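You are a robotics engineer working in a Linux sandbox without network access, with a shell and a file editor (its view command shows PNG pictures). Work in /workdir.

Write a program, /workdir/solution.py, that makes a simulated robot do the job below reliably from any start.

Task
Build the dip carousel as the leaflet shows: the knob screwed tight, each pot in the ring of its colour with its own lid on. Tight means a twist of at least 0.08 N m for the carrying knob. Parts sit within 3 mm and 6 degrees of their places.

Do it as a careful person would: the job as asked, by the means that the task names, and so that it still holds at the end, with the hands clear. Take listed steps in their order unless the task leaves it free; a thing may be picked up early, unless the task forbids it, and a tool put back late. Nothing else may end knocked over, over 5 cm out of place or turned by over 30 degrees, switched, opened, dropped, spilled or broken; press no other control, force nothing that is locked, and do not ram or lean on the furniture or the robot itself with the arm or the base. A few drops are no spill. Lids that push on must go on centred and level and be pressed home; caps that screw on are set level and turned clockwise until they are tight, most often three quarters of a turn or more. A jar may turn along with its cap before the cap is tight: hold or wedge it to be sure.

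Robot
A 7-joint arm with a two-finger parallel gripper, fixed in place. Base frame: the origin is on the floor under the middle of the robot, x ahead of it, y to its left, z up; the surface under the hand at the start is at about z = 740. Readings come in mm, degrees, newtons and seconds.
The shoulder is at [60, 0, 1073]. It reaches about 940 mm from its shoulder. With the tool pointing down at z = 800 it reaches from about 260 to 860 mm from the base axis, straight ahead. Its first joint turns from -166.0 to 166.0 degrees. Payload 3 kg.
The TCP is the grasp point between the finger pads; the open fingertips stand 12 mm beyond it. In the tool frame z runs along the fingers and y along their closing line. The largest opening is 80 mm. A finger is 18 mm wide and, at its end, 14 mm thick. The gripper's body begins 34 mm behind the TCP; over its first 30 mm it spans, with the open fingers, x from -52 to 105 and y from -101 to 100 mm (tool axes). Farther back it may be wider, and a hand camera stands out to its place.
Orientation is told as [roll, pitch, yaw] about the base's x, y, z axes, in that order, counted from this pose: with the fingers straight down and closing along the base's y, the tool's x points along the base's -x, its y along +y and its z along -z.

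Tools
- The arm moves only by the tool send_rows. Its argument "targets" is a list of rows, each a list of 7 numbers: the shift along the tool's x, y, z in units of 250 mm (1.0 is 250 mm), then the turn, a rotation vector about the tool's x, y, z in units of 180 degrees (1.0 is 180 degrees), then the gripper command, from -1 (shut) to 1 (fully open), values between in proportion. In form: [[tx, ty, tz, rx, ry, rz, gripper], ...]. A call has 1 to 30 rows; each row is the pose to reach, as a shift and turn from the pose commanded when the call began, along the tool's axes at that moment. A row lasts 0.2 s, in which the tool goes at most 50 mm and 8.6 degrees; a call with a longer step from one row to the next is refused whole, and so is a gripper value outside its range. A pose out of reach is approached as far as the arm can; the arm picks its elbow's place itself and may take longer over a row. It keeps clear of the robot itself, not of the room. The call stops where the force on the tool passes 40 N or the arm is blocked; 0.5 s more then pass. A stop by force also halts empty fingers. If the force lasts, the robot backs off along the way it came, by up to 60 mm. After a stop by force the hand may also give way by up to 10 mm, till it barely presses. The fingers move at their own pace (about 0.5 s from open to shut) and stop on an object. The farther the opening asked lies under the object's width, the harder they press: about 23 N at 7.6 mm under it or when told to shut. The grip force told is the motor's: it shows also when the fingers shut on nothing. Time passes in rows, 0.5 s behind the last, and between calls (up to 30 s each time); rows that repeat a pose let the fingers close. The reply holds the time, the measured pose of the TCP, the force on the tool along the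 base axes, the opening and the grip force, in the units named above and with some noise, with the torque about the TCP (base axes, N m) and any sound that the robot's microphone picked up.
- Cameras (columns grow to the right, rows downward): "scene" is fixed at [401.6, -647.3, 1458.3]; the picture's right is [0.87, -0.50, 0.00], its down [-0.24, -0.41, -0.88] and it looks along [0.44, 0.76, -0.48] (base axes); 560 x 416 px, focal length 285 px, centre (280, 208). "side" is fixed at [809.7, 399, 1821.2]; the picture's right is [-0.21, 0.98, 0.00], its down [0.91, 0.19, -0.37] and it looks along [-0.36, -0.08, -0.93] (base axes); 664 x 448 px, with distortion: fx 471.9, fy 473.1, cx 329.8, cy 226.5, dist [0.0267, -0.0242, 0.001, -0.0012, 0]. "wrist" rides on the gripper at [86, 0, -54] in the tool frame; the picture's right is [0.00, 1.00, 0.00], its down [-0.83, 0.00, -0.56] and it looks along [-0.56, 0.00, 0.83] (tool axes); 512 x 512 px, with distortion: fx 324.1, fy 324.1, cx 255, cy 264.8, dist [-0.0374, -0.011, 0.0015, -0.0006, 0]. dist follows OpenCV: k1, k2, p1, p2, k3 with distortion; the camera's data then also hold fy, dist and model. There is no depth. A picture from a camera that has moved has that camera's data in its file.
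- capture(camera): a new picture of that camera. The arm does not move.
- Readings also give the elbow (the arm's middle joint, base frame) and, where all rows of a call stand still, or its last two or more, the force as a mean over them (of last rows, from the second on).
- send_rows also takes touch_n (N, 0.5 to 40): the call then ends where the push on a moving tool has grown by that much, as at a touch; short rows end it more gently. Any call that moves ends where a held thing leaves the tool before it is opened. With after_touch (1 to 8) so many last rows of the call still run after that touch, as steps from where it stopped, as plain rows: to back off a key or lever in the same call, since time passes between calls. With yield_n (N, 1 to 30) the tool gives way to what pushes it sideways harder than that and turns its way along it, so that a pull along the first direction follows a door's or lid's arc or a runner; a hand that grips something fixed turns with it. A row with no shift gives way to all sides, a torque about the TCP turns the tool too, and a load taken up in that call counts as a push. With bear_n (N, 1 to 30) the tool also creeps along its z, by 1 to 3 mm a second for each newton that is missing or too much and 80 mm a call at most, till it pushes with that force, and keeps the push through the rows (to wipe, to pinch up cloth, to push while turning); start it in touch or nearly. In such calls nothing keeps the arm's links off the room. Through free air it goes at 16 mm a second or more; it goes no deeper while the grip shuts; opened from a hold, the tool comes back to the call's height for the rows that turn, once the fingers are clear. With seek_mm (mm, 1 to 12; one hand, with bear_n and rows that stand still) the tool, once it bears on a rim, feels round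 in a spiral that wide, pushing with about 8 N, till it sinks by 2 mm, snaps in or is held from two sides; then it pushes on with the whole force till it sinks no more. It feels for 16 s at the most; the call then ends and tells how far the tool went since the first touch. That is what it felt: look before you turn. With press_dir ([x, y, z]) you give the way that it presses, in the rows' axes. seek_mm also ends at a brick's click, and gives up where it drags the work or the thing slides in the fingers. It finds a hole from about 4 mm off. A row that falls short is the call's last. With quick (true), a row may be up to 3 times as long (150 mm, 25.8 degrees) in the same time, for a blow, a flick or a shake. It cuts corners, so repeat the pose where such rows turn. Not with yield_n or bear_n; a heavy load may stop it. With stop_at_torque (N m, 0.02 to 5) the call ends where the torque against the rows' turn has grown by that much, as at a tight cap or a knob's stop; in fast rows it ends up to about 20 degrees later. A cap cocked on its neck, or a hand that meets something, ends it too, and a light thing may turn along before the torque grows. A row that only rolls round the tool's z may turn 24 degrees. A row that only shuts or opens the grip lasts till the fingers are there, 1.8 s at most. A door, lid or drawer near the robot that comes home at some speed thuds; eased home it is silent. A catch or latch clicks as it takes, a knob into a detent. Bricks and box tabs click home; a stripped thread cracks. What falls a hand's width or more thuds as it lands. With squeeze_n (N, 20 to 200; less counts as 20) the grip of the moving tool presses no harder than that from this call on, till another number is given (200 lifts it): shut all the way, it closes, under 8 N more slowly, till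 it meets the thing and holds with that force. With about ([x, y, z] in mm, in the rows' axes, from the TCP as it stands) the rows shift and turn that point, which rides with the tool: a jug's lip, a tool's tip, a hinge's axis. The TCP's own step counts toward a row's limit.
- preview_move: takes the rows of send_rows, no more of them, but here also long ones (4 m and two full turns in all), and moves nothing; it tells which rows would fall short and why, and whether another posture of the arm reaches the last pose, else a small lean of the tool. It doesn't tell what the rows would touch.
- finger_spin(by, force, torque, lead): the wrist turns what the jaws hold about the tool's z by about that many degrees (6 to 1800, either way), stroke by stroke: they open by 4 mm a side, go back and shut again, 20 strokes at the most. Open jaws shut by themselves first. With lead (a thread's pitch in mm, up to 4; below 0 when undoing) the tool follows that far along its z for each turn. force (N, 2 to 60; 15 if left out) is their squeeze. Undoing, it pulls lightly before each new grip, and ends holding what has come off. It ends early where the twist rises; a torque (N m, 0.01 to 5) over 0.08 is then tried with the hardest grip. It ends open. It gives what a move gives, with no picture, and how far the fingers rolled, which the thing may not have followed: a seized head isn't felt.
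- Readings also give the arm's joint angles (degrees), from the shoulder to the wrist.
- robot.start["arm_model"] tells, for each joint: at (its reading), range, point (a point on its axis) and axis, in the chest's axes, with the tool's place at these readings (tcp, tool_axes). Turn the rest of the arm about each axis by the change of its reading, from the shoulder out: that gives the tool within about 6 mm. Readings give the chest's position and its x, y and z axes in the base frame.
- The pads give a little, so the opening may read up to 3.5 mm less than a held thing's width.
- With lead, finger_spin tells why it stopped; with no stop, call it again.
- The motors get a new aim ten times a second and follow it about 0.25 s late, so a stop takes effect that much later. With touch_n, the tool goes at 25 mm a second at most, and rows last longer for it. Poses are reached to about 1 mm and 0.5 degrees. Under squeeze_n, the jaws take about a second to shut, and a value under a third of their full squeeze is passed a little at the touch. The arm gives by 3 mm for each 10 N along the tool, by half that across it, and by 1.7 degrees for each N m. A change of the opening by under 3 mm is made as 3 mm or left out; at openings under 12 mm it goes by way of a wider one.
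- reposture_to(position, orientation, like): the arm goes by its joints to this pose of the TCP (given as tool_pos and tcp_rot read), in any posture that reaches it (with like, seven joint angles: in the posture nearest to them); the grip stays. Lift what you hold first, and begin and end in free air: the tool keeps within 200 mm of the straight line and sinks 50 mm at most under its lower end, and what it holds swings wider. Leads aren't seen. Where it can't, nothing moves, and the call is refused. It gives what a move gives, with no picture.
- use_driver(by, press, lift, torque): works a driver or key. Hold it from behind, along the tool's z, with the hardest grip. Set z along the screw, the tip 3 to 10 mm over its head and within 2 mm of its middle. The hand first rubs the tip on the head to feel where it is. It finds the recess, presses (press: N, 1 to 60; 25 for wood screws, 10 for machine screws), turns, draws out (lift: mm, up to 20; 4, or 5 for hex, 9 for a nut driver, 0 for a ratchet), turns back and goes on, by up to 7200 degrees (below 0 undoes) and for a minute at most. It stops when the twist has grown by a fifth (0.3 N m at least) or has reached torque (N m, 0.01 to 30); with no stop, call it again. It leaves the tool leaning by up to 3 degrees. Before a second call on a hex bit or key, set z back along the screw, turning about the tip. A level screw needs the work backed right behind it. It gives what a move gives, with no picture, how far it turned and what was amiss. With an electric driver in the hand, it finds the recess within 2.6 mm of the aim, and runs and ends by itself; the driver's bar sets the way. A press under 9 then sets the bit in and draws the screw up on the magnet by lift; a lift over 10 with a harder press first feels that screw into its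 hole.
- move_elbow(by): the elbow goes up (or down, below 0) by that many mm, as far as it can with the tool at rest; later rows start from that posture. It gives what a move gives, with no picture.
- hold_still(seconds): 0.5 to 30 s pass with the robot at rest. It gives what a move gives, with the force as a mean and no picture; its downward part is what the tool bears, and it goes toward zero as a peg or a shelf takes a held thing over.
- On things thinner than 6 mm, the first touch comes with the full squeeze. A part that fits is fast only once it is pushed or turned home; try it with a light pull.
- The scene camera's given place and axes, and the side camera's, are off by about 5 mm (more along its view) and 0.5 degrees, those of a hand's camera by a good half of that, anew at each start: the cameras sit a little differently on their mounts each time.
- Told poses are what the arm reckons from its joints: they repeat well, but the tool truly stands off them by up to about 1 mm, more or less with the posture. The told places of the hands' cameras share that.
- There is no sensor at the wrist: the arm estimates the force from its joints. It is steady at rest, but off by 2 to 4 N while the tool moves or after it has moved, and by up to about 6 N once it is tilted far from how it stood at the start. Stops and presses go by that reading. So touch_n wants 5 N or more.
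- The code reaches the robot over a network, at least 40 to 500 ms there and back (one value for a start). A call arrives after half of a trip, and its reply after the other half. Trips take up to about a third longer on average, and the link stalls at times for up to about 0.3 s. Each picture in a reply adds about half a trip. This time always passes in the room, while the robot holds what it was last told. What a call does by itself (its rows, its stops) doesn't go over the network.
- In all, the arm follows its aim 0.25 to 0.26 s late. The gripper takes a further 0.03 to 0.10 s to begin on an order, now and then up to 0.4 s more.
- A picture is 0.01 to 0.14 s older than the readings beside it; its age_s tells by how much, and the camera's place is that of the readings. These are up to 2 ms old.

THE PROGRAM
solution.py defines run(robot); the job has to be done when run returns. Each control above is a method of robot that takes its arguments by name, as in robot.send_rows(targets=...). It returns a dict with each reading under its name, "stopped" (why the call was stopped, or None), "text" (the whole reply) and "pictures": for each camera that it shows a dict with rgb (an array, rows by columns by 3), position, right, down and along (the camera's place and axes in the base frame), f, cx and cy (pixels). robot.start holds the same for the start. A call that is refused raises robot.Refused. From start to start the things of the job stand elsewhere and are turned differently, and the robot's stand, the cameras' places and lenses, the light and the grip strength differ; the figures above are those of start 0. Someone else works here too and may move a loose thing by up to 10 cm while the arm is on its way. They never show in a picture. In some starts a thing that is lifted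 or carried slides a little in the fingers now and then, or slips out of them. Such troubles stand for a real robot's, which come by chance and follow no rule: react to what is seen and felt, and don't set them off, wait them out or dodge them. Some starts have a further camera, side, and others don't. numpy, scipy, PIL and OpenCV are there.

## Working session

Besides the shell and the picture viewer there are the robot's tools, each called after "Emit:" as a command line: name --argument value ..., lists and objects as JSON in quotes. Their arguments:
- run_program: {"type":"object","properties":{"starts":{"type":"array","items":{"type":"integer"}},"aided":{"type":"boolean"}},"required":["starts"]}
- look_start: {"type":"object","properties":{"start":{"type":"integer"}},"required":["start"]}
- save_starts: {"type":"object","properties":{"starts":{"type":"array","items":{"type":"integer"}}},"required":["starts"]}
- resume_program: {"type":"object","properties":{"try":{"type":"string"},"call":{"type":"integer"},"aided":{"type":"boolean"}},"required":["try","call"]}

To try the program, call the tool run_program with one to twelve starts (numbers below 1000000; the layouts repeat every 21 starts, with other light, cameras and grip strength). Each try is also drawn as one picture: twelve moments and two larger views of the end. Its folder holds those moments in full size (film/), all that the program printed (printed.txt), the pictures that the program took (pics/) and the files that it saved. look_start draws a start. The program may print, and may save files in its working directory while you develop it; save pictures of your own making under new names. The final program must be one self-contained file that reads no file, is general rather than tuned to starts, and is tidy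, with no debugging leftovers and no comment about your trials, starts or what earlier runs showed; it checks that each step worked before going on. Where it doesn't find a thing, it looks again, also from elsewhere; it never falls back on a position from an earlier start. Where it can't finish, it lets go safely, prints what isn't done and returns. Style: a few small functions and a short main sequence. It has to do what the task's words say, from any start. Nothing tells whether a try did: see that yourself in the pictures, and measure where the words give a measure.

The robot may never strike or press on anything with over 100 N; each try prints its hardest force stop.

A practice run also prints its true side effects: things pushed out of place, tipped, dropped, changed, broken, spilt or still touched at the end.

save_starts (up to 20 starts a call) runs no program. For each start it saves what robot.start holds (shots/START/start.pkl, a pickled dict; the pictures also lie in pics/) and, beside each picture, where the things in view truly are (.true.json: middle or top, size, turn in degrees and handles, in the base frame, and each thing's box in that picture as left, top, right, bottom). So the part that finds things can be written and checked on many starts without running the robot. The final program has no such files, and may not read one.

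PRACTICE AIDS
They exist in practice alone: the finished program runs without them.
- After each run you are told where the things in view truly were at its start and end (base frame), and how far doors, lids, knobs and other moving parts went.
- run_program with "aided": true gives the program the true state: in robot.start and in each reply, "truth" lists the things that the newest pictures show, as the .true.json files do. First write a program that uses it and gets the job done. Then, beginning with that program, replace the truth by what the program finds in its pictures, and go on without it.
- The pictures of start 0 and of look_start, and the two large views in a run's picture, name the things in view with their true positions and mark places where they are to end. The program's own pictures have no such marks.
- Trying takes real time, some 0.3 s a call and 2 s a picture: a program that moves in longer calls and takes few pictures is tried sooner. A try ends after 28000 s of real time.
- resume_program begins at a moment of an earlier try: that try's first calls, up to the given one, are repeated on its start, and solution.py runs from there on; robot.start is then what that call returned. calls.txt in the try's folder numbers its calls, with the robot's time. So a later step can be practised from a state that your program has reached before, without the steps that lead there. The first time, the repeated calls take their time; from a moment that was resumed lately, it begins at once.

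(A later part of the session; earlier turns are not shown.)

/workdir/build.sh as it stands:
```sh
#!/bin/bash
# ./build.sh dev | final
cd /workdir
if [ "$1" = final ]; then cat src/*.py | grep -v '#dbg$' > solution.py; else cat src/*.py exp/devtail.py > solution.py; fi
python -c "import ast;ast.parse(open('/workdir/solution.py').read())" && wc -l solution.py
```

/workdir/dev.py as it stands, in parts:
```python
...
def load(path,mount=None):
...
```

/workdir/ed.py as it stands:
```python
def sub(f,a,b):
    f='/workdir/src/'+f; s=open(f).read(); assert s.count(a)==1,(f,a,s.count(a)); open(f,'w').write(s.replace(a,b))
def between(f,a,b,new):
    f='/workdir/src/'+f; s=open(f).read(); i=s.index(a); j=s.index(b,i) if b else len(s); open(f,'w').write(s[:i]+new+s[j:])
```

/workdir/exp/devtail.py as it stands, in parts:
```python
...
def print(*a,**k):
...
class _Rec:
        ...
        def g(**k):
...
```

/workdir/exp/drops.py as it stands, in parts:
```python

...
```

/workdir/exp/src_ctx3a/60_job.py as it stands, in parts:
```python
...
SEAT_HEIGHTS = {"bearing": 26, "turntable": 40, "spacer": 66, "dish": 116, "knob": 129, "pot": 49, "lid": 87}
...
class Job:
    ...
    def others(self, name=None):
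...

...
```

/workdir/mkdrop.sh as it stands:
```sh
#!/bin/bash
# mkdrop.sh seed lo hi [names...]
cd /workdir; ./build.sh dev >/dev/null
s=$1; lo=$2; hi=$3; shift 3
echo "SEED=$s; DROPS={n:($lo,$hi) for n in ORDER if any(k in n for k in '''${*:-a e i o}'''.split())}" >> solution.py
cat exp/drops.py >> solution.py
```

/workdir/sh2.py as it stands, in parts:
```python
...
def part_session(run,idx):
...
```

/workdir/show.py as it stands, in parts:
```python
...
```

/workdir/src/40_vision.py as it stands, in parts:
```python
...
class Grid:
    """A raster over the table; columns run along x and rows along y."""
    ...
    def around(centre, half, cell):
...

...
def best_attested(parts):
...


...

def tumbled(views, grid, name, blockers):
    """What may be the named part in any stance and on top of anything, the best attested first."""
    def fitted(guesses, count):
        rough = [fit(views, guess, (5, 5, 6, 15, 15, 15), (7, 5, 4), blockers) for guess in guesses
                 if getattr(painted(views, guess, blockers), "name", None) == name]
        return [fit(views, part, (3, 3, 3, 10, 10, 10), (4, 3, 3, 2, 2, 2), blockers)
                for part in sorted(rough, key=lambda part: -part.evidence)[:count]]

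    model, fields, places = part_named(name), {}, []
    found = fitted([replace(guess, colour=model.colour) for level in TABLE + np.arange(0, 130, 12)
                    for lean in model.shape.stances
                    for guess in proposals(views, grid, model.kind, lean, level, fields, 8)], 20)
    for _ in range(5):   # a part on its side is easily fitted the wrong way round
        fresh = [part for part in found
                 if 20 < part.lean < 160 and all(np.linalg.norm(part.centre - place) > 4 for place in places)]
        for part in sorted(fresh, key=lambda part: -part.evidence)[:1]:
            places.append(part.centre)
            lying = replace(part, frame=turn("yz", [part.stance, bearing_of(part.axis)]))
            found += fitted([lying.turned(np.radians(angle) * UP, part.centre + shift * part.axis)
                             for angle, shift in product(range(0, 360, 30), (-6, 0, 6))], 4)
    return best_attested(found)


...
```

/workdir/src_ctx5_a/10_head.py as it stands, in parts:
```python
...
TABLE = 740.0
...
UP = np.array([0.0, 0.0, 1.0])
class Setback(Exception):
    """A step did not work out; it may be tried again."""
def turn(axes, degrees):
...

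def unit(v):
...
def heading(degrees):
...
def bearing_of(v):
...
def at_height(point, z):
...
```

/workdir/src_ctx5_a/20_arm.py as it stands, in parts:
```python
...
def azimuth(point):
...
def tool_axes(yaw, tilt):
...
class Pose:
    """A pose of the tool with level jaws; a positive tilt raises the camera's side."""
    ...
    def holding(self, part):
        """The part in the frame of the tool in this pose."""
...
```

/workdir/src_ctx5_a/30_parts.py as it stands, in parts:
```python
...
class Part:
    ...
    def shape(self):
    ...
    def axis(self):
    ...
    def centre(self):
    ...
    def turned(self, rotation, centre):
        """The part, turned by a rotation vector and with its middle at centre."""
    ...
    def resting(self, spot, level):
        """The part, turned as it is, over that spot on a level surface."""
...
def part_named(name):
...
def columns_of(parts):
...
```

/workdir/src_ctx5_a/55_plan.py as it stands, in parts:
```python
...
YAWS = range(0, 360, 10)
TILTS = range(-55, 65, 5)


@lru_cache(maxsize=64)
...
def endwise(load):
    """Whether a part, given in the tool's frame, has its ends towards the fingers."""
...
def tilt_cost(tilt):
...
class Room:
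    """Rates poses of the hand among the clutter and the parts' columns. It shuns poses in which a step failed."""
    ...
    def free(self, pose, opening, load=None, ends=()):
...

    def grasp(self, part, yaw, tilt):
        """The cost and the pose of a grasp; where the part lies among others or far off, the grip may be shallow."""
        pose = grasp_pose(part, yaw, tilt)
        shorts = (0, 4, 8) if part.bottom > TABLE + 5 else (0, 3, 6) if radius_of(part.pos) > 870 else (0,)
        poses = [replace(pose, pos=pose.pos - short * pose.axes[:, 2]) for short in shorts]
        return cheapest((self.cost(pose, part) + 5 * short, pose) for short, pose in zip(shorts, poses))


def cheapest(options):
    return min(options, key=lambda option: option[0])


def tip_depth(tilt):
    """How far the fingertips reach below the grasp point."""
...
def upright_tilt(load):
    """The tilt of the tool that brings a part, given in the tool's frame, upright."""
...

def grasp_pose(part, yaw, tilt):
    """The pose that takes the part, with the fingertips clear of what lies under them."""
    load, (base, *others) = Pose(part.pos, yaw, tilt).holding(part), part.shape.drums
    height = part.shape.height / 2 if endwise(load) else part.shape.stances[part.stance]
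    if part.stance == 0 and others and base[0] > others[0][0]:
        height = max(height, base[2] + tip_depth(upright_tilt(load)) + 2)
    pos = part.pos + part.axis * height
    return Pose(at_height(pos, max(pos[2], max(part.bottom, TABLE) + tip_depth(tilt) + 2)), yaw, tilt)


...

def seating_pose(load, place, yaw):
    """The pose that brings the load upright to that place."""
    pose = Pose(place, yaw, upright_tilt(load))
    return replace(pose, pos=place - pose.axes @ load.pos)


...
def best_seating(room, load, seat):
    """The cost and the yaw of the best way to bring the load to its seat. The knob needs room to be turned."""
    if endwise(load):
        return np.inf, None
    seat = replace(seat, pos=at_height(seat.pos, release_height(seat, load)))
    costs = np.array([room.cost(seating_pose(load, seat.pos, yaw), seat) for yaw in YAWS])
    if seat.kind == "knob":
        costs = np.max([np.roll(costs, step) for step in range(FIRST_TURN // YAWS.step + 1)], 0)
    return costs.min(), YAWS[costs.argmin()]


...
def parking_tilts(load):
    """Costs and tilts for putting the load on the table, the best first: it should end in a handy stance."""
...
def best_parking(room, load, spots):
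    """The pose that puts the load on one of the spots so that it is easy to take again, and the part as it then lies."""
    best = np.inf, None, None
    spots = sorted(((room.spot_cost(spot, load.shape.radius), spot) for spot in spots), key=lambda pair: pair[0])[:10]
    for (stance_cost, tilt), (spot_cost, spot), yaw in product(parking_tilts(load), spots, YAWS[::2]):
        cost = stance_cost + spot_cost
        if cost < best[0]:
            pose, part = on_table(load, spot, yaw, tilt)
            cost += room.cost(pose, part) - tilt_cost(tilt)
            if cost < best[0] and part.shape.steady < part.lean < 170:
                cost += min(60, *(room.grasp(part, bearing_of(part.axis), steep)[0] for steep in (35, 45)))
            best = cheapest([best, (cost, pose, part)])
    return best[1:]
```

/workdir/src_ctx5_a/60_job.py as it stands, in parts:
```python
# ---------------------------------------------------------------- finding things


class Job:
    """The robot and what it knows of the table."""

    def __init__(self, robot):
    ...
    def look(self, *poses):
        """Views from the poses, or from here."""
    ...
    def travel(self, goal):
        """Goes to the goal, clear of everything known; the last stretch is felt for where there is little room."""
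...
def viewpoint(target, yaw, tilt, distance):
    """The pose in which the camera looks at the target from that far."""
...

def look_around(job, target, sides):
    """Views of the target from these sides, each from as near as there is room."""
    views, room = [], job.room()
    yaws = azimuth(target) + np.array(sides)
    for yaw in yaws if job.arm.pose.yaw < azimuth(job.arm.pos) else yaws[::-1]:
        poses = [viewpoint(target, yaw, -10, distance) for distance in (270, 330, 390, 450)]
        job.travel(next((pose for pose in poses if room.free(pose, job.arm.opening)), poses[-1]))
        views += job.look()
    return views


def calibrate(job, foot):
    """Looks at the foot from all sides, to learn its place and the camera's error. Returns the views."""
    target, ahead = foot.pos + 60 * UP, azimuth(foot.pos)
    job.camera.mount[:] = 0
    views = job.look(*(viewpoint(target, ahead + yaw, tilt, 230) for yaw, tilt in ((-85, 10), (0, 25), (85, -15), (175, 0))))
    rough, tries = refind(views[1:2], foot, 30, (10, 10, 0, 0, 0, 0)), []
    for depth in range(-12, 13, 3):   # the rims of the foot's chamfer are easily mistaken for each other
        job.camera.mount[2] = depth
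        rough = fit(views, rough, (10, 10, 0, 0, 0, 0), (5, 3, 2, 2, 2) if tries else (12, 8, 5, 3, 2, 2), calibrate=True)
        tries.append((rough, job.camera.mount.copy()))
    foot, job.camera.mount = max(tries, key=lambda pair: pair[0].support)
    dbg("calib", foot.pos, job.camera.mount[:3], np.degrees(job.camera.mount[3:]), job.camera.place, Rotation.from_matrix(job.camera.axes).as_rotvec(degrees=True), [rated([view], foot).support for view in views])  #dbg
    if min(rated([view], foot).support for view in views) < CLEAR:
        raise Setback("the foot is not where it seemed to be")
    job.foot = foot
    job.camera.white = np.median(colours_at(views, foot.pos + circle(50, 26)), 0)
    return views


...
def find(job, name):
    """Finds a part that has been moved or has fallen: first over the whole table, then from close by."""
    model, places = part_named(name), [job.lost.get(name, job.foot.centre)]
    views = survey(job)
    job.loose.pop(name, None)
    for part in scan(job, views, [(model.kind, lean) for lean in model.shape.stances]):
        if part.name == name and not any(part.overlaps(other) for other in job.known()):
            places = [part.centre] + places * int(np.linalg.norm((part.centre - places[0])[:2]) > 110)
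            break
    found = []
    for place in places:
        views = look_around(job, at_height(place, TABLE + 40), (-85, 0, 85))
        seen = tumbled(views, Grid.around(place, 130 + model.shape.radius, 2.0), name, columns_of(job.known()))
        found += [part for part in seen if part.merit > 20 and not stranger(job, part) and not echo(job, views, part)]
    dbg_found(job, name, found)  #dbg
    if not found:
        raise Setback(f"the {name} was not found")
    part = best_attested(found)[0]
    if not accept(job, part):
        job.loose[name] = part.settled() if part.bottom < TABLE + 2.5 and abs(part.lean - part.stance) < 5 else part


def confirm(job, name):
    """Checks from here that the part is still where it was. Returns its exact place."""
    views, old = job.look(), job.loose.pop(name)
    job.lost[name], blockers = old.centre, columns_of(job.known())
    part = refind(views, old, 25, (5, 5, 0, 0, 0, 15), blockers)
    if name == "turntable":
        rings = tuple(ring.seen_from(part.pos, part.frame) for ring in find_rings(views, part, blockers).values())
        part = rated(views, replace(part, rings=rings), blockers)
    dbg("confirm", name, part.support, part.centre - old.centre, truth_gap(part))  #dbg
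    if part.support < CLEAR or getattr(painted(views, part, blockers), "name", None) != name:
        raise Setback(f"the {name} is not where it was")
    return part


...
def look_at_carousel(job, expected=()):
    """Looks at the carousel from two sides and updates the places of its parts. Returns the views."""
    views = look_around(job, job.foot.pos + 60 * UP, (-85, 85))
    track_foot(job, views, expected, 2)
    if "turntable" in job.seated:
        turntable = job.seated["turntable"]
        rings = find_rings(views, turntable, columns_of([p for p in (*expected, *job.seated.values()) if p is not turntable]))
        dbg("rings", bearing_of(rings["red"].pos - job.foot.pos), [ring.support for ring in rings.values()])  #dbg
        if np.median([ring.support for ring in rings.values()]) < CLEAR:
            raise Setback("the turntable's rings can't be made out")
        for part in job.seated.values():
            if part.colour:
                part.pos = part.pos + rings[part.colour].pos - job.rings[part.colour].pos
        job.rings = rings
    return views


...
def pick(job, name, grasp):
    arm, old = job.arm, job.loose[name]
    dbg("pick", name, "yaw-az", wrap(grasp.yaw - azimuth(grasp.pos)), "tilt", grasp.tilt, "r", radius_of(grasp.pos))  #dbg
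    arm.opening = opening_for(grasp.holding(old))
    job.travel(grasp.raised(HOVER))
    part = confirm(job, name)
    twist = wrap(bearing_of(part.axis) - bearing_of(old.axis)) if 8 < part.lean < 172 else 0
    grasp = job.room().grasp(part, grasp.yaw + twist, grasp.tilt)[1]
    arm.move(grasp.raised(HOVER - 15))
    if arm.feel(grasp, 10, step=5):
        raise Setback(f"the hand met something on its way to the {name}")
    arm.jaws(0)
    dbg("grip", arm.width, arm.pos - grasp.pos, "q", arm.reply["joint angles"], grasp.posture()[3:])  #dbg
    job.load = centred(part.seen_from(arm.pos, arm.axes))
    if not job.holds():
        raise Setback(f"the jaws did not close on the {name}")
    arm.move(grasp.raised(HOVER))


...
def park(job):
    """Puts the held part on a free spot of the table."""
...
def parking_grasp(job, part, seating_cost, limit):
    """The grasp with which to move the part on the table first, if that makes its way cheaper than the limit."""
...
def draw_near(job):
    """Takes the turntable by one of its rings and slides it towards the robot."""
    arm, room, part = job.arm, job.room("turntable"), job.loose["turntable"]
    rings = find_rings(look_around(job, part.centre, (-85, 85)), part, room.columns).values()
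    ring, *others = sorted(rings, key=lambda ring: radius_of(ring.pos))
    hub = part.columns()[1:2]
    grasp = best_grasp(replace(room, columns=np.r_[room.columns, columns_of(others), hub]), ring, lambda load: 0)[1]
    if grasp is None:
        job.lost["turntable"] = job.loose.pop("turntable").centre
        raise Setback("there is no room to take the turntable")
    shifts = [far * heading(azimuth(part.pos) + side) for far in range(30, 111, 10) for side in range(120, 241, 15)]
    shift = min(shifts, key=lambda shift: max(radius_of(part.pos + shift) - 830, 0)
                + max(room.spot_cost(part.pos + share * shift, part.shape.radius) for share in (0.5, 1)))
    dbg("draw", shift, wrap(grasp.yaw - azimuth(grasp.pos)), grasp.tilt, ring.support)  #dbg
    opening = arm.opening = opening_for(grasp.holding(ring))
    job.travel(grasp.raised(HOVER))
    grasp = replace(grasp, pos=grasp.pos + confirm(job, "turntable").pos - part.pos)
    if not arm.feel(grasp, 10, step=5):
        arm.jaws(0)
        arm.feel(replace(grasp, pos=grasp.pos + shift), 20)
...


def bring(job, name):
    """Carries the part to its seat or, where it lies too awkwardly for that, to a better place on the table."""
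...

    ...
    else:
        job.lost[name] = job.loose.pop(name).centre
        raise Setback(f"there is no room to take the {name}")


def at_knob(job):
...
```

```bash
cd /workdir && cat > /tmp/e.py <<'E'
from ed import *
between('55_plan.py','\n    def grasp(self, part, yaw, tilt):','def cheapest','''

''')
between('55_plan.py','def grasp_pose(','def seating_pose','''def grasp_pose(part, yaw, tilt, slide=0, short=0):
    """The pose that takes the part, with the fingertips clear of what lies under them; or one aside or short of it."""
    load, (base, *others) = Pose(part.pos, yaw, tilt).holding(part), part.shape.drums
    height = part.shape.height / 2 if endwise(load) else part.shape.stances[part.stance]
    if part.stance == 0 and others and base[0] > others[0][0]:
        height = max(height, base[2] + tip_depth(upright_tilt(load)) + 2)
    pos = part.pos + part.axis * height
    pos = at_height(pos, max(pos[2], max(part.bottom, TABLE) + tip_depth(tilt) + 2))
    return Pose(pos + slide * heading(yaw) - short * tool_axes(yaw, tilt)[:, 2], yaw, tilt)


def pinched(load):
    """Whether the pads cover enough of the part's axis."""
    x, _, z = (load.pos + np.arange(0.5, load.shape.height)[:, None] * load.axis).T
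    return ((np.abs(x) < 6) & (-9 < z) & (z < 12)).sum() >= 5


def best_grasp(room, part, onward):
    """The cost and the pose of the best grasp; onward(load) is the cost of what follows it."""
    if 8 < part.lean < 172:
        choices = bearing_of(part.axis) + np.arange(0, 360, 90 if abs(part.lean - 90) < 10 else 180)[:, None]
    else:
        choices = [YAWS]
    best = np.inf, None
    for slide, short, tilt, yaws in product(SLIDES, SHORTS, sorted(TILTS, key=abs), choices):
        makeshift = 100 * (slide != 0) + abs(slide) + 5 * short
        if makeshift + tilt_cost(tilt) < best[0]:
            poses = [grasp_pose(part, yaw, tilt, slide, short) for yaw in yaws]
            if not makeshift or pinched(poses[0].holding(part)):
                cost, pose = cheapest((makeshift + room.cost(pose, part), pose) for pose in poses)
                if cost < best[0]:
                    best = cheapest([best, (cost + onward(pose.holding(part)), pose)])
    return best


''')
sub('55_plan.py','TILTS = range(-55, 65, 5)\n','''TILTS = range(-55, 65, 5)
SLIDES, SHORTS = (0, 5, -5, 13, -13, 26, -26), (0, 4, 8)   # makeshift grips, for parts that lie cramped or far off
''')
sub('55_plan.py','''                cost += min(60, *(room.grasp(part, bearing_of(part.axis), steep)[0] for steep in (35, 45)))
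''','''                cost += min(60, *(room.cost(grasp_pose(part, bearing_of(part.axis), steep), part) for steep in (35, 45)))
''')
sub('55_plan.py','''    if endwise(load):
        return np.inf, None
''','''    if endwise(load) or tilt_cost(upright_tilt(load)) == np.inf:
        return np.inf, None
''')
sub('60_job.py','''    grasp = job.room().grasp(part, grasp.yaw + twist, grasp.tilt)[1]
''','''    grasp = Pose(part.centre + turn("z", twist) @ (grasp.pos - old.centre), grasp.yaw + twist, grasp.tilt)
''')
sub('60_job.py','''    else:
        job.lost[name] = job.loose.pop(name).centre
        raise Setback(f"there is no room to take the {name}")
''','''    else:
        make_room(job, name)
''')
sub('60_job.py','''def bring(job, name):''','''def make_room(job, name):
    """Moves away a loose part that lies close to the named one."""
    part = job.loose[name]
    for other in sorted(job.loose.values(), key=lambda other: np.linalg.norm(other.centre - part.centre))[1:]:
        if np.linalg.norm(other.centre - part.centre) < other.shape.radius + part.shape.radius + 45:
            grasp = parking_grasp(job, other, None, np.inf)
            if grasp is not None:
                pick(job, other.name, grasp)
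                return park(job)
    job.lost[name] = job.loose.pop(name).centre
    raise Setback(f"there is no room to take the {name}")


def bring(job, name):''')
sub('60_job.py','''        job.lost["turntable"] = job.loose.pop("turntable").centre
        raise Setback("there is no room to take the turntable")
''','''        return make_room(job, "turntable")
''')
between('60_job.py','def look_around(','def calibrate','''def look_around(job, target, sides):
    """Views of the target from these sides (yaw, tilt), each from as near as there is room."""
    views, room = [], job.room()
    for yaw, tilt in sides if job.arm.pose.yaw < azimuth(job.arm.pos) + 45 else sides[::-1]:
        poses = [viewpoint(target, azimuth(target) + yaw, tilt, distance) for distance in (270, 330, 390, 450)]
        job.travel(next((pose for pose in poses if room.free(pose, job.arm.opening)), poses[-1]))
        views += job.look()
    return views


''')
sub('60_job.py','''# ---------------------------------------------------------------- finding things

''','''# ---------------------------------------------------------------- finding things

BOTH_SIDES = ((-85, -10), (85, -10))
ALL_SIDES = ((-85, 10), (0, 25), (85, -15), (175, 0))

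''')
sub('60_job.py','for yaw, tilt in ((-85, 10), (0, 25), (85, -15), (175, 0))))','for yaw, tilt in ALL_SIDES))')
sub('60_job.py','''        views = look_around(job, at_height(place, TABLE + 40), (-85, 0, 85))
''','''        views = look_around(job, at_height(place, TABLE + 30), ALL_SIDES)
''')
sub('60_job.py','job.foot.pos + 60 * UP, (-85, 85))','job.foot.pos + 60 * UP, BOTH_SIDES)')
sub('60_job.py','look_around(job, part.centre, (-85, 85))','look_around(job, part.centre, BOTH_SIDES)')
sub('60_job.py','if part.merit > 20 and not stranger','if part.merit > 15 and not stranger')
E
python /tmp/e.py; sed -n 95,112p src/55_plan.py; cat > t36.py <<'E'
from dev import *
class Free:
    def clearance(s,p): return np.full(p.shape[:-1],500.)
def T(name,c,lean=0,a=0): return replace(part_named(name),frame=turn('yz',[lean,a])).resting(np.array([*c,0.]),TABLE)
def test(foot,seated,part,others):
    known=[T('foot',foot)]+[Part(k,at_height(foot,TABLE+SEAT_HEIGHTS[k])) for k in seated]+others
    room=Room(Free(),columns_of(known),[]); seat=replace(part_named(part.name),pos=at_height(foot,TABLE+SEAT_HEIGHTS[part.kind]))
    t=time.time(); c,g=best_grasp(room,part,lambda l:best_seating(room,l,seat)[0]); t1=time.time()-t
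    c2,g2=best_grasp(room,part,lambda l:parking_tilts(l)[0][0])
    print(part.name,round(c,1),g and (round(g.yaw),g.tilt,g.holding(part).centre.round()),round(t1,1),'| park',round(c2,1),g2 and (round(g2.yaw),g2.tilt,g2.holding(part).centre.round()),round(time.time()-t-t1,1))
test((700,290),['bearing','turntable'],T('spacer',(758.6,388.5)),[])
for a in (-41,139): test((600,290),['bearing','turntable'],T('spacer',(504,377),90,a),[T('blue lid',(511,442))])
test((600,290),['bearing','turntable','spacer','dish'],T('knob',(616.4,414.7),78,76),[])
test((600,290),['bearing','turntable','spacer','dish'],T('knob',(616.4,414.7),78,-104),[])
test((600,290),['bearing','turntable','spacer','dish'],T('knob',(616.4,404.7),78,-10),[])
test((700,290),['bearing','turntable','spacer','dish'],T('red pot',(952.6,-7)),[])
test((700,290),['bearing','turntable','spacer','dish'],T('red pot',(958.6,-7)),[])
test((700,290),['bearing','turntable','spacer','dish'],T('red lid',(700,175)),[])
test((700,290),['bearing','turntable','spacer','dish'],T('red lid',(700,165)),[])
test((700,290),['bearing','turntable','spacer','dish'],T('red pot',(700,161)),[])
E
python t36.py
```

```text
    def spot_cost(self, spot, radius):
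        """How cramped or far off a place on the table is for a part of that radius."""
        free = min(*(np.linalg.norm(self.columns[:, :2] - spot[:2], axis=1) - self.columns[:, 2]),
                   self.clutter.clearance(at_height(spot, TABLE)[None])[0]) - radius
        return max(90 - free, 0)**2 / 150 + 100 * max(8 - free, 0) + abs(radius_of(spot) - 580) / 40

    def route(self, start, goal, opening, load=None):
        """Waypoints to the goal, in an arc or round a corner. A load is carried no higher than it has to be."""
        inner, outer = sorted((start, goal), key=lambda pose: radius_of(pose.pos))
        corner = replace(outer, pos=polar(radius_of(inner.pos), azimuth(outer.pos), outer.pos[2])).unwound()
        levels = np.arange(min(start.pos[2], goal.pos[2]), LOOKOUT + 70, 15)
        ways = []
        for poses in ([start, *sweep(start, goal)], [start, *sweep(start, corner), *sweep(corner, goal)]):
            needed = [next((z for z in levels if self.free(pose.at(z).within_reach(), opening, load, (start, goal))),
                           levels[-1]) for pose in poses]
            needed[0], needed[-1] = max(needed[0], start.pos[2]), max(needed[-1], goal.pos[2])
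            needed = ndimage.maximum_filter1d(needed, 2 * len(poses) if load is None else 3, mode="nearest")
            heights = np.minimum(np.maximum.accumulate(needed), np.maximum.accumulate(needed[::-1])[::-1])
spacer 141.5 (70, -5, array([ 6., -0., 16.])) 5.2 | park 139.9 (70, -5, array([ 6., -0., 16.])) 5.0
spacer inf None 1.5 | park 124.7 (139, 15, array([-13.,   0.,  -0.])) 0.8
spacer 170.5 (139, 40, array([3., 0., 9.])) 2.0 | park 195.3 (139, 45, array([-3.,  0., 11.])) 2.0
knob 21.7 (76, 25, array([ 8., -0.,  6.])) 0.2 | park 13.3 (76, 15, array([ 8., -0.,  4.])) 0.1
knob inf None 0.5 | park 75.1 (76, 25, array([-9.,  0.,  6.])) 0.1
knob inf None 0.7 | park inf None 0.7
red pot inf None 4.7 | park 48.9 (10, -45, array([13.,  0., 17.])) 1.0
red pot inf None 4.6 | park 71.0 (0, -45, array([13.,  0., 21.])) 1.0
red lid inf None 8.5 | park 30.7 (90, -5, array([ 1.,  0., 14.])) 2.2
red lid inf None 11.8 | park 7.7 (90, -5, array([ 1.,  0., 14.])) 0.7
red pot inf None 18.9 | park 0.3 (80, 0, array([ 0.,  0., 18.])) 0.1
```

```bash
cd /workdir && sed -i 's/90 if abs(part.lean - 90) < 10 else 180/90 if abs(part.lean - 90) < 15 else 180/' src/55_plan.py && cat > /tmp/e.py <<'E'
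from ed import *
between('40_vision.py','    for _ in range(5):   # a part','    return best_attested(found)','''    for _ in range(5):
        fresh = [part for part in found if all(np.linalg.norm(part.centre - place) > 3 for place in places)]
        for part in sorted(fresh, key=lambda part: -part.evidence)[:1]:
            places.append(part.centre)
            found += fitted(variants(part), 4)
''')
sub('40_vision.py','def tumbled(','''def variants(part):
    """Other ways in which a roughly fitted part may really lie."""
    turns = [10 * heading(angle) for angle in range(0, 360, 45)]
    if 50 < part.lean < 160:
        turns = [angle * UP for angle in range(0, 360, 30)]
        part = part.turned(np.radians(part.stance - part.lean) * unit(np.cross(UP, part.axis)), part.centre)
    return [part.turned(np.radians(rotation), part.centre + shift * part.axis)
            for rotation, shift in product(turns, (-6, 0, 6))]


def tumbled(''')
E
python /tmp/e.py; python t33.py; cat > t37.py <<'E'
from sh2 import *
for idx in ([73,74,75],[97,98,99]):
    V,T,cam,foot=part_session('024_start79',idx); B=columns_of([foot])
    t=time.time(); seen=tumbled(V,Grid.around(np.array([716,431,0]),234,2.0),'turntable',B); print(time.time()-t)
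    for p in seen[:3]: print(p.centre.round(1),round(p.lean),round(bearing_of(p.axis)),round(p.support,2),round(p.merit))
    print(T['turntable'])
E
python t37.py; sed -n 50,85p runs/024_start79/log.txt | grep -v "unw\|survey" | cut -c1-200
```

```text
t 9.6955246925354
 seen [504.2 376.4 752.2] 90 0.55 35 first 0.04 -5
 seen [504.2 376.4 752.1] 90 0.55 35 first 0.04 -5
 seen [504.2 376.4 752.2] 90 0.55 35 first 0.04 -5
 seen [504.2 376.4 752.1] 90 0.55 35 first 0.04 -5
 true fit [504.1 376.4 752.2] 89 -41 0.55 35 tint [-0.0713129  -0.04702985] True [np.float64(0.53), np.float64(0.52), np.float64(0.29)]
t 11.029054880142212
 seen [616.4 414.7 754.5] 78 0.42 24 first 0.06 -10
 seen [616.4 414.7 754.5] 79 0.41 23 first 0.06 -10
 seen [616.4 414.8 754.4] 81 0.4 21 first 0.06 -10
 seen [616.4 414.8 754.4] 81 0.39 20 first 0.06 -10
 true fit [616.4 414.7 754.5] 78 76 0.41 23 tint [0.22095609 0.07609903] True [np.float64(0.4), np.float64(0.39), np.float64(0.37)]
7.280002117156982
[708.6 465.8 783.9] 17 159 0.67 185
[708.5 465.8 783.9] 17 159 0.67 185
[708.5 465.8 783.9] 17 159 0.67 184
{'name': 'carousel turntable', 'centre': [708.0, 466.0, 784.0], 'size': [208.0, 208.0, 26.0], 'yaw': 130.0, 'tilt': 18, 'foot_top_z': [729.0, 838.0]}
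5.233668565750122
[708.4 465.4 784.2] 18 159 0.68 197
[708.4 465.4 784.2] 18 159 0.68 196
[708.4 465.4 784.2] 18 159 0.68 194
{'name': 'carousel turntable', 'centre': [708.0, 466.0, 784.0], 'size': [208.0, 208.0, 26.0], 'yaw': 130.0, 'tilt': 18, 'foot_top_z': [729.0, 838.0]}
#254 p99 t590    state [644.80 538.00 935.40] 80.10 [46.70 60.70 -3.80 43.80 -7.00 76.30 95.30] T[708, 466, 784] y130 t18
#260 p101 t607    foot [1.71 -3.15 0.00] 0.62 0.60
#260 p101 t607 inspect turntable 0.08 [0.05 0.07 0.90] 1.44 T[708, 466, 784] y130 t18
#307 p122 t713    found turntable [708.95 467.11 781.05] lean 11.68 sup 0.35 ev 85.98 False T[708, 466, 784] y130 t18
#307 p122 t713 costs turntable 29.49 False
#307 p122 t713 pick turntable yaw-az 118.47 tilt 10 r 798.58
#309 p123 t724 confirm turntable 0.28 [-3.26 -1.13 0.00] [-2.31 -0.02 -2.95]
#309 p123 t724 PRINT the turntable is not where it was
#309 p123 t724    state [706.60 468.10 850.80] 44.00 [28.00 62.60 17.70 55.60 -28.20 61.20 -105.10] T[708, 466, 784] y130 t18
#315 p125 t741    foot [1.38 -2.71 0.00] 0.61 0.60
#315 p125 t741 inspect turntable 0.08 [0.69 -0.31 2.00] 1.02 T[708, 466, 784] y130 t18
#363 p146 t850    found turntable [708.32 465.91 781.90] lean 12.75 sup 0.43 ev 136.84 False T[708, 466, 784] y130 t18
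#363 p146 t850 costs turntable 30.11 False
#363 p146 t850 pick turntable yaw-az -56.41 tilt -5 r 797.00
#366 p147 t864 confirm turntable 0.32 [0.70 -0.12 0.00] [1.02 -0.22 -2.10]
#369 p147 t872 grip 29.60 [0.15 0.67 2.00] q [40.20 69.30 -7.00 49.50 2.60 59.00 59.00] [58.57 61.83]
#372 p148 t879    load turntable still 0.23 moved 0.50 [-0.50 0.16 -2.05] 4.35 TRUE [-0.10 0.05 -1.68] 5
#374 p148 t902 down turntable [0 0] yaw-az 45.64 tilt 12.20 above end -0.60 [2.40 1.60 -5.10] q [24.00 48.10 3.10 78.50 -11.90 62.70 -37.40] [67.39 -39.52] T[700, 290, 831] y-137 t1
#382 p150 t919 inspect turntable 0.65 [0.17 -0.34 0.75] 0.23 T[700, 290, 793] y-137 t0
#388 p152 t932 rings 132.95 [0.74 0.81 0.74 0.80 0.79]
#388 p152 t932 inspect spacer 0.17 [-0.09 -0.49 -2.35] 0.91 T[780, 440, 765] y-123 t0
#433 p173 t1036    found spacer [780.63 439.72 765.05] lean 0.19 sup 0.66 ev 131.35 False T[780, 440, 765] y-123 t0
#433 p173 t1036    found spacer [780.44 439.82 765.58] lean 0.18 sup 0.64 ev 126.16 False T[780, 440, 765] y-123 t0
#433 p173 t1036 costs spacer 16.53 False
#433 p173 t1036 pick spacer yaw-az -21.39 tilt -20 r 844.19
#436 p174 t1053 confirm spacer 0.55 [0.61 1.00 0.00] [1.24 0.73 0.00]
#439 p174 t1060 grip 25.30 [-0.44 0.57 0.30] q [25.60 74.90 13.90 46.80 -28.70 42.50 35.60] [40.34 29.86]
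```

```bash
cd /workdir; ./mkdrop.sh 2 0.0 0.5 && python -c "import ast;ast.parse(open('solution.py').read())"
```

```text
(no output)
```

Emit:
run_program --starts '[83,79,84]' --aided true

```text
start 83: the program ran to its end; ended at 3278 s after 1360 calls; force stops 0; side effects: none; picture: runs/025_start83/film.png
truly, at the start (base frame, mm): bearing ring middle [443.0, 427.0, 747.0], turned -25.0 degrees; carousel turntable middle [607.0, 580.0, 753.0], turned 93.0 degrees; spacer tube middle [377.0, 468.0, 765.0], turned -94.0 degrees; garnish dish middle [414.0, 728.0, 747.0], turned 43.0 degrees; red dip pot middle [474.0, 2.0, 762.0], turned -115.0 degrees; red pot lid middle [559.0, -8.0, 755.0], turned 12.0 degrees; yellow dip pot middle [851.0, -19.0, 762.0], turned -173.0 degrees; yellow pot lid middle [446.0, 287.0, 755.0], turned 4.0 degrees; green dip pot middle [720.0, 170.0, 762.0], turned 93.0 degrees; green pot lid middle [472.0, 196.0, 755.0], turned 88.0 degrees; blue dip pot middle [555.0, 111.0, 762.0], turned -177.0 degrees; blue pot lid middle [486.0, 86.0, 755.0], turned -96.0 degrees; purple dip pot middle [647.0, 77.0, 762.0], turned -22.0 degrees; purple pot lid middle [405.0, 85.0, 755.0], turned -133.0 degrees; carrying knob middle [644.0, 419.0, 756.0], turned -110.0 degrees
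truly, at the end (base frame, mm): bearing ring middle [600.0, 290.0, 773.0], turned -114.0 degrees; carousel turntable middle [600.0, 290.0, 793.0], turned 8.0 degrees; spacer tube middle [600.0, 290.0, 831.0], turned -124.0 degrees; garnish dish middle [600.0, 290.0, 863.0], turned -107.0 degrees; red dip pot middle [609.0, 220.0, 812.0], turned 134.0 degrees; red pot lid middle [609.0, 221.0, 842.0], turned 64.0 degrees; yellow dip pot middle [668.0, 278.0, 812.0], turned -156.0 degrees; yellow pot lid middle [668.0, 279.0, 842.0], turned -7.0 degrees; green dip pot middle [633.0, 352.0, 812.0], turned -38.0 degrees; green pot lid middle [634.0, 352.0, 842.0], turned 159.0 degrees; blue dip pot middle [551.0, 341.0, 812.0], turned -52.0 degrees; blue pot lid middle [551.0, 340.0, 842.0], turned -29.0 degrees; purple dip pot middle [537.0, 259.0, 812.0], turned -80.0 degrees; purple pot lid middle [538.0, 259.0, 842.0], turned 20.0 degrees; carrying knob middle [600.0, 290.0, 881.0], turned -74.0 degrees; marble carousel foot middle [600.0, 290.0, 806.0], turned -90.0 degrees
test drop bearing
the hand met something on its way to the turntable
test drop turntable
test drop spacer
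test drop dish
test drop knob
test drop red pot
test drop yellow pot
test drop green pot
test drop blue pot
test drop purple pot
test drop red lid
test drop yellow lid
test drop green lid
test drop blue lid
test drop purple lid
The carousel is built.

start 79: the program ran to its end; ended at 3883 s after 1470 calls; force stops 0; side effects: none; picture: runs/025_start79/film.png
truly, at the start (base frame, mm): bearing ring middle [541.0, 471.0, 747.0], turned 7.0 degrees; carousel turntable middle [702.0, 585.0, 753.0], turned -177.0 degrees; spacer tube middle [775.0, 443.0, 765.0], turned -122.0 degrees; garnish dish middle [514.0, 664.0, 747.0], turned 77.0 degrees; red dip pot middle [832.0, 41.0, 762.0], turned -86.0 degrees; red pot lid middle [594.0, 112.0, 755.0], turned 100.0 degrees; yellow dip pot middle [684.0, 119.0, 762.0], turned 130.0 degrees; yellow pot lid middle [563.0, 257.0, 755.0], turned 22.0 degrees; green dip pot middle [952.0, -6.0, 762.0], turned 20.0 degrees; green pot lid middle [499.0, 133.0, 755.0], turned 171.0 degrees; blue dip pot middle [748.0, -91.0, 762.0], turned 48.0 degrees; blue pot lid middle [484.0, 53.0, 755.0], turned 54.0 degrees; purple dip pot middle [590.0, -67.0, 762.0], turned -130.0 degrees; purple pot lid middle [707.0, -2.0, 755.0], turned -31.0 degrees; carrying knob middle [576.0, 354.0, 756.0], turned 179.0 degrees; marble carousel foot middle [700.0, 290.0, 806.0], turned -90.0 degrees
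truly, at the end (base frame, mm): bearing ring middle [700.0, 290.0, 773.0], turned 38.0 degrees; carousel turntable middle [700.0, 290.0, 793.0], turned -135.0 degrees; spacer tube middle [700.0, 290.0, 831.0], turned -83.0 degrees; garnish dish middle [700.0, 291.0, 863.0], turned 79.0 degrees; red dip pot middle [650.0, 339.0, 812.0], turned 0.0 degrees; red pot lid middle [651.0, 339.0, 842.0], turned 174.0 degrees; yellow dip pot middle [638.0, 258.0, 812.0], turned 102.0 degrees; yellow pot lid middle [637.0, 257.0, 842.0], turned 103.0 degrees; green dip pot middle [711.0, 222.0, 812.0], turned 142.0 degrees; green pot lid middle [711.0, 221.0, 842.0], turned 170.0 degrees; blue dip pot middle [769.0, 280.0, 812.0], turned -54.0 degrees; blue pot lid middle [768.0, 279.0, 842.0], turned -80.0 degrees; purple dip pot middle [731.0, 352.0, 812.0], turned -123.0 degrees; purple pot lid middle [731.0, 352.0, 842.0], turned -29.0 degrees; carrying knob middle [700.0, 290.0, 881.0], turned -145.0 degrees; marble carousel foot middle [700.0, 290.0, 806.0], turned -90.0 degrees
the jaws did not close on the bearing
test drop bearing
test drop turntable
test drop spacer
test drop dish
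test drop knob
test drop red pot
test drop yellow pot
test drop green pot
test drop blue pot
test drop purple pot
test drop red lid
test drop yellow lid
test drop green lid
test drop blue lid
test drop purple lid
The carousel is built.

start 84: the program ran to its end; ended at 4741 s after 1961 calls; force stops 0; side effects: none; picture: runs/025_start84/film.png
truly, at the start (base frame, mm): bearing ring middle [461.0, 718.0, 747.0], turned 106.0 degrees; carousel turntable middle [638.0, 666.0, 753.0], turned 82.0 degrees; spacer tube middle [627.0, 436.0, 765.0], turned 101.0 degrees; garnish dish middle [438.0, 562.0, 747.0], turned 57.0 degrees; red dip pot middle [782.0, -21.0, 762.0], turned 76.0 degrees; red pot lid middle [480.0, 118.0, 755.0], turned 78.0 degrees; yellow dip pot middle [522.0, -61.0, 762.0], turned 58.0 degrees; yellow pot lid middle [647.0, 49.0, 755.0], turned 150.0 degrees; green dip pot middle [595.0, 154.0, 762.0], turned 167.0 degrees; green pot lid middle [391.0, 113.0, 755.0], turned 72.0 degrees; blue dip pot middle [413.0, -38.0, 762.0], turned 48.0 degrees; blue pot lid middle [512.0, 439.0, 755.0], turned -18.0 degrees; purple dip pot middle [595.0, -133.0, 762.0], turned 91.0 degrees; purple pot lid middle [604.0, -39.0, 755.0], turned -94.0 degrees; carrying knob middle [424.0, 337.0, 756.0], turned 152.0 degrees; wheel knob middle [535.0, -170.0, 751.0], turned -90.0 degrees
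truly, at the end (base frame, mm): bearing ring middle [599.0, 289.0, 773.0], turned -76.0 degrees; carousel turntable middle [599.0, 289.0, 793.0], turned 164.0 degrees; spacer tube middle [599.0, 289.0, 831.0], turned 71.0 degrees; garnish dish middle [599.0, 289.0, 863.0], turned 37.0 degrees; red dip pot middle [618.0, 357.0, 812.0], turned -85.0 degrees; red pot lid middle [617.0, 357.0, 842.0], turned 77.0 degrees; yellow dip pot middle [541.0, 328.0, 812.0], turned -77.0 degrees; yellow pot lid middle [542.0, 328.0, 842.0], turned -139.0 degrees; green dip pot middle [544.0, 246.0, 812.0], turned 130.0 degrees; green pot lid middle [544.0, 247.0, 842.0], turned -125.0 degrees; blue dip pot middle [622.0, 223.0, 812.0], turned -22.0 degrees; blue pot lid middle [621.0, 223.0, 842.0], turned 82.0 degrees; purple dip pot middle [669.0, 293.0, 812.0], turned 157.0 degrees; purple pot lid middle [430.0, 449.0, 755.0], turned -149.0 degrees; carrying knob middle [599.0, 289.0, 881.0], turned -54.0 degrees; marble carousel foot middle [599.0, 289.0, 806.0], turned -90.0 degrees
test drop bearing
test drop turntable
test drop spacer
test drop dish
test drop knob
the knob is not where it was
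the knob is not where it was
test drop red pot
test drop yellow pot
test drop green pot
test drop blue pot
test drop purple pot
test drop red lid
test drop yellow lid
test drop green lid
test drop blue lid
test drop purple lid
the purple lid does not go in
the purple lid does not go in
the purple lid does not go in
the purple lid does not go in
the purple lid does not go in
the purple lid does not go in
the purple lid does not go in
the purple lid does not go in
the purple lid does not go in
the purple lid does not go in
the purple lid does not go in
the purple lid does not go in
the purple lid does not go in
the purple lid does not go in
Not done: purple lid.
```

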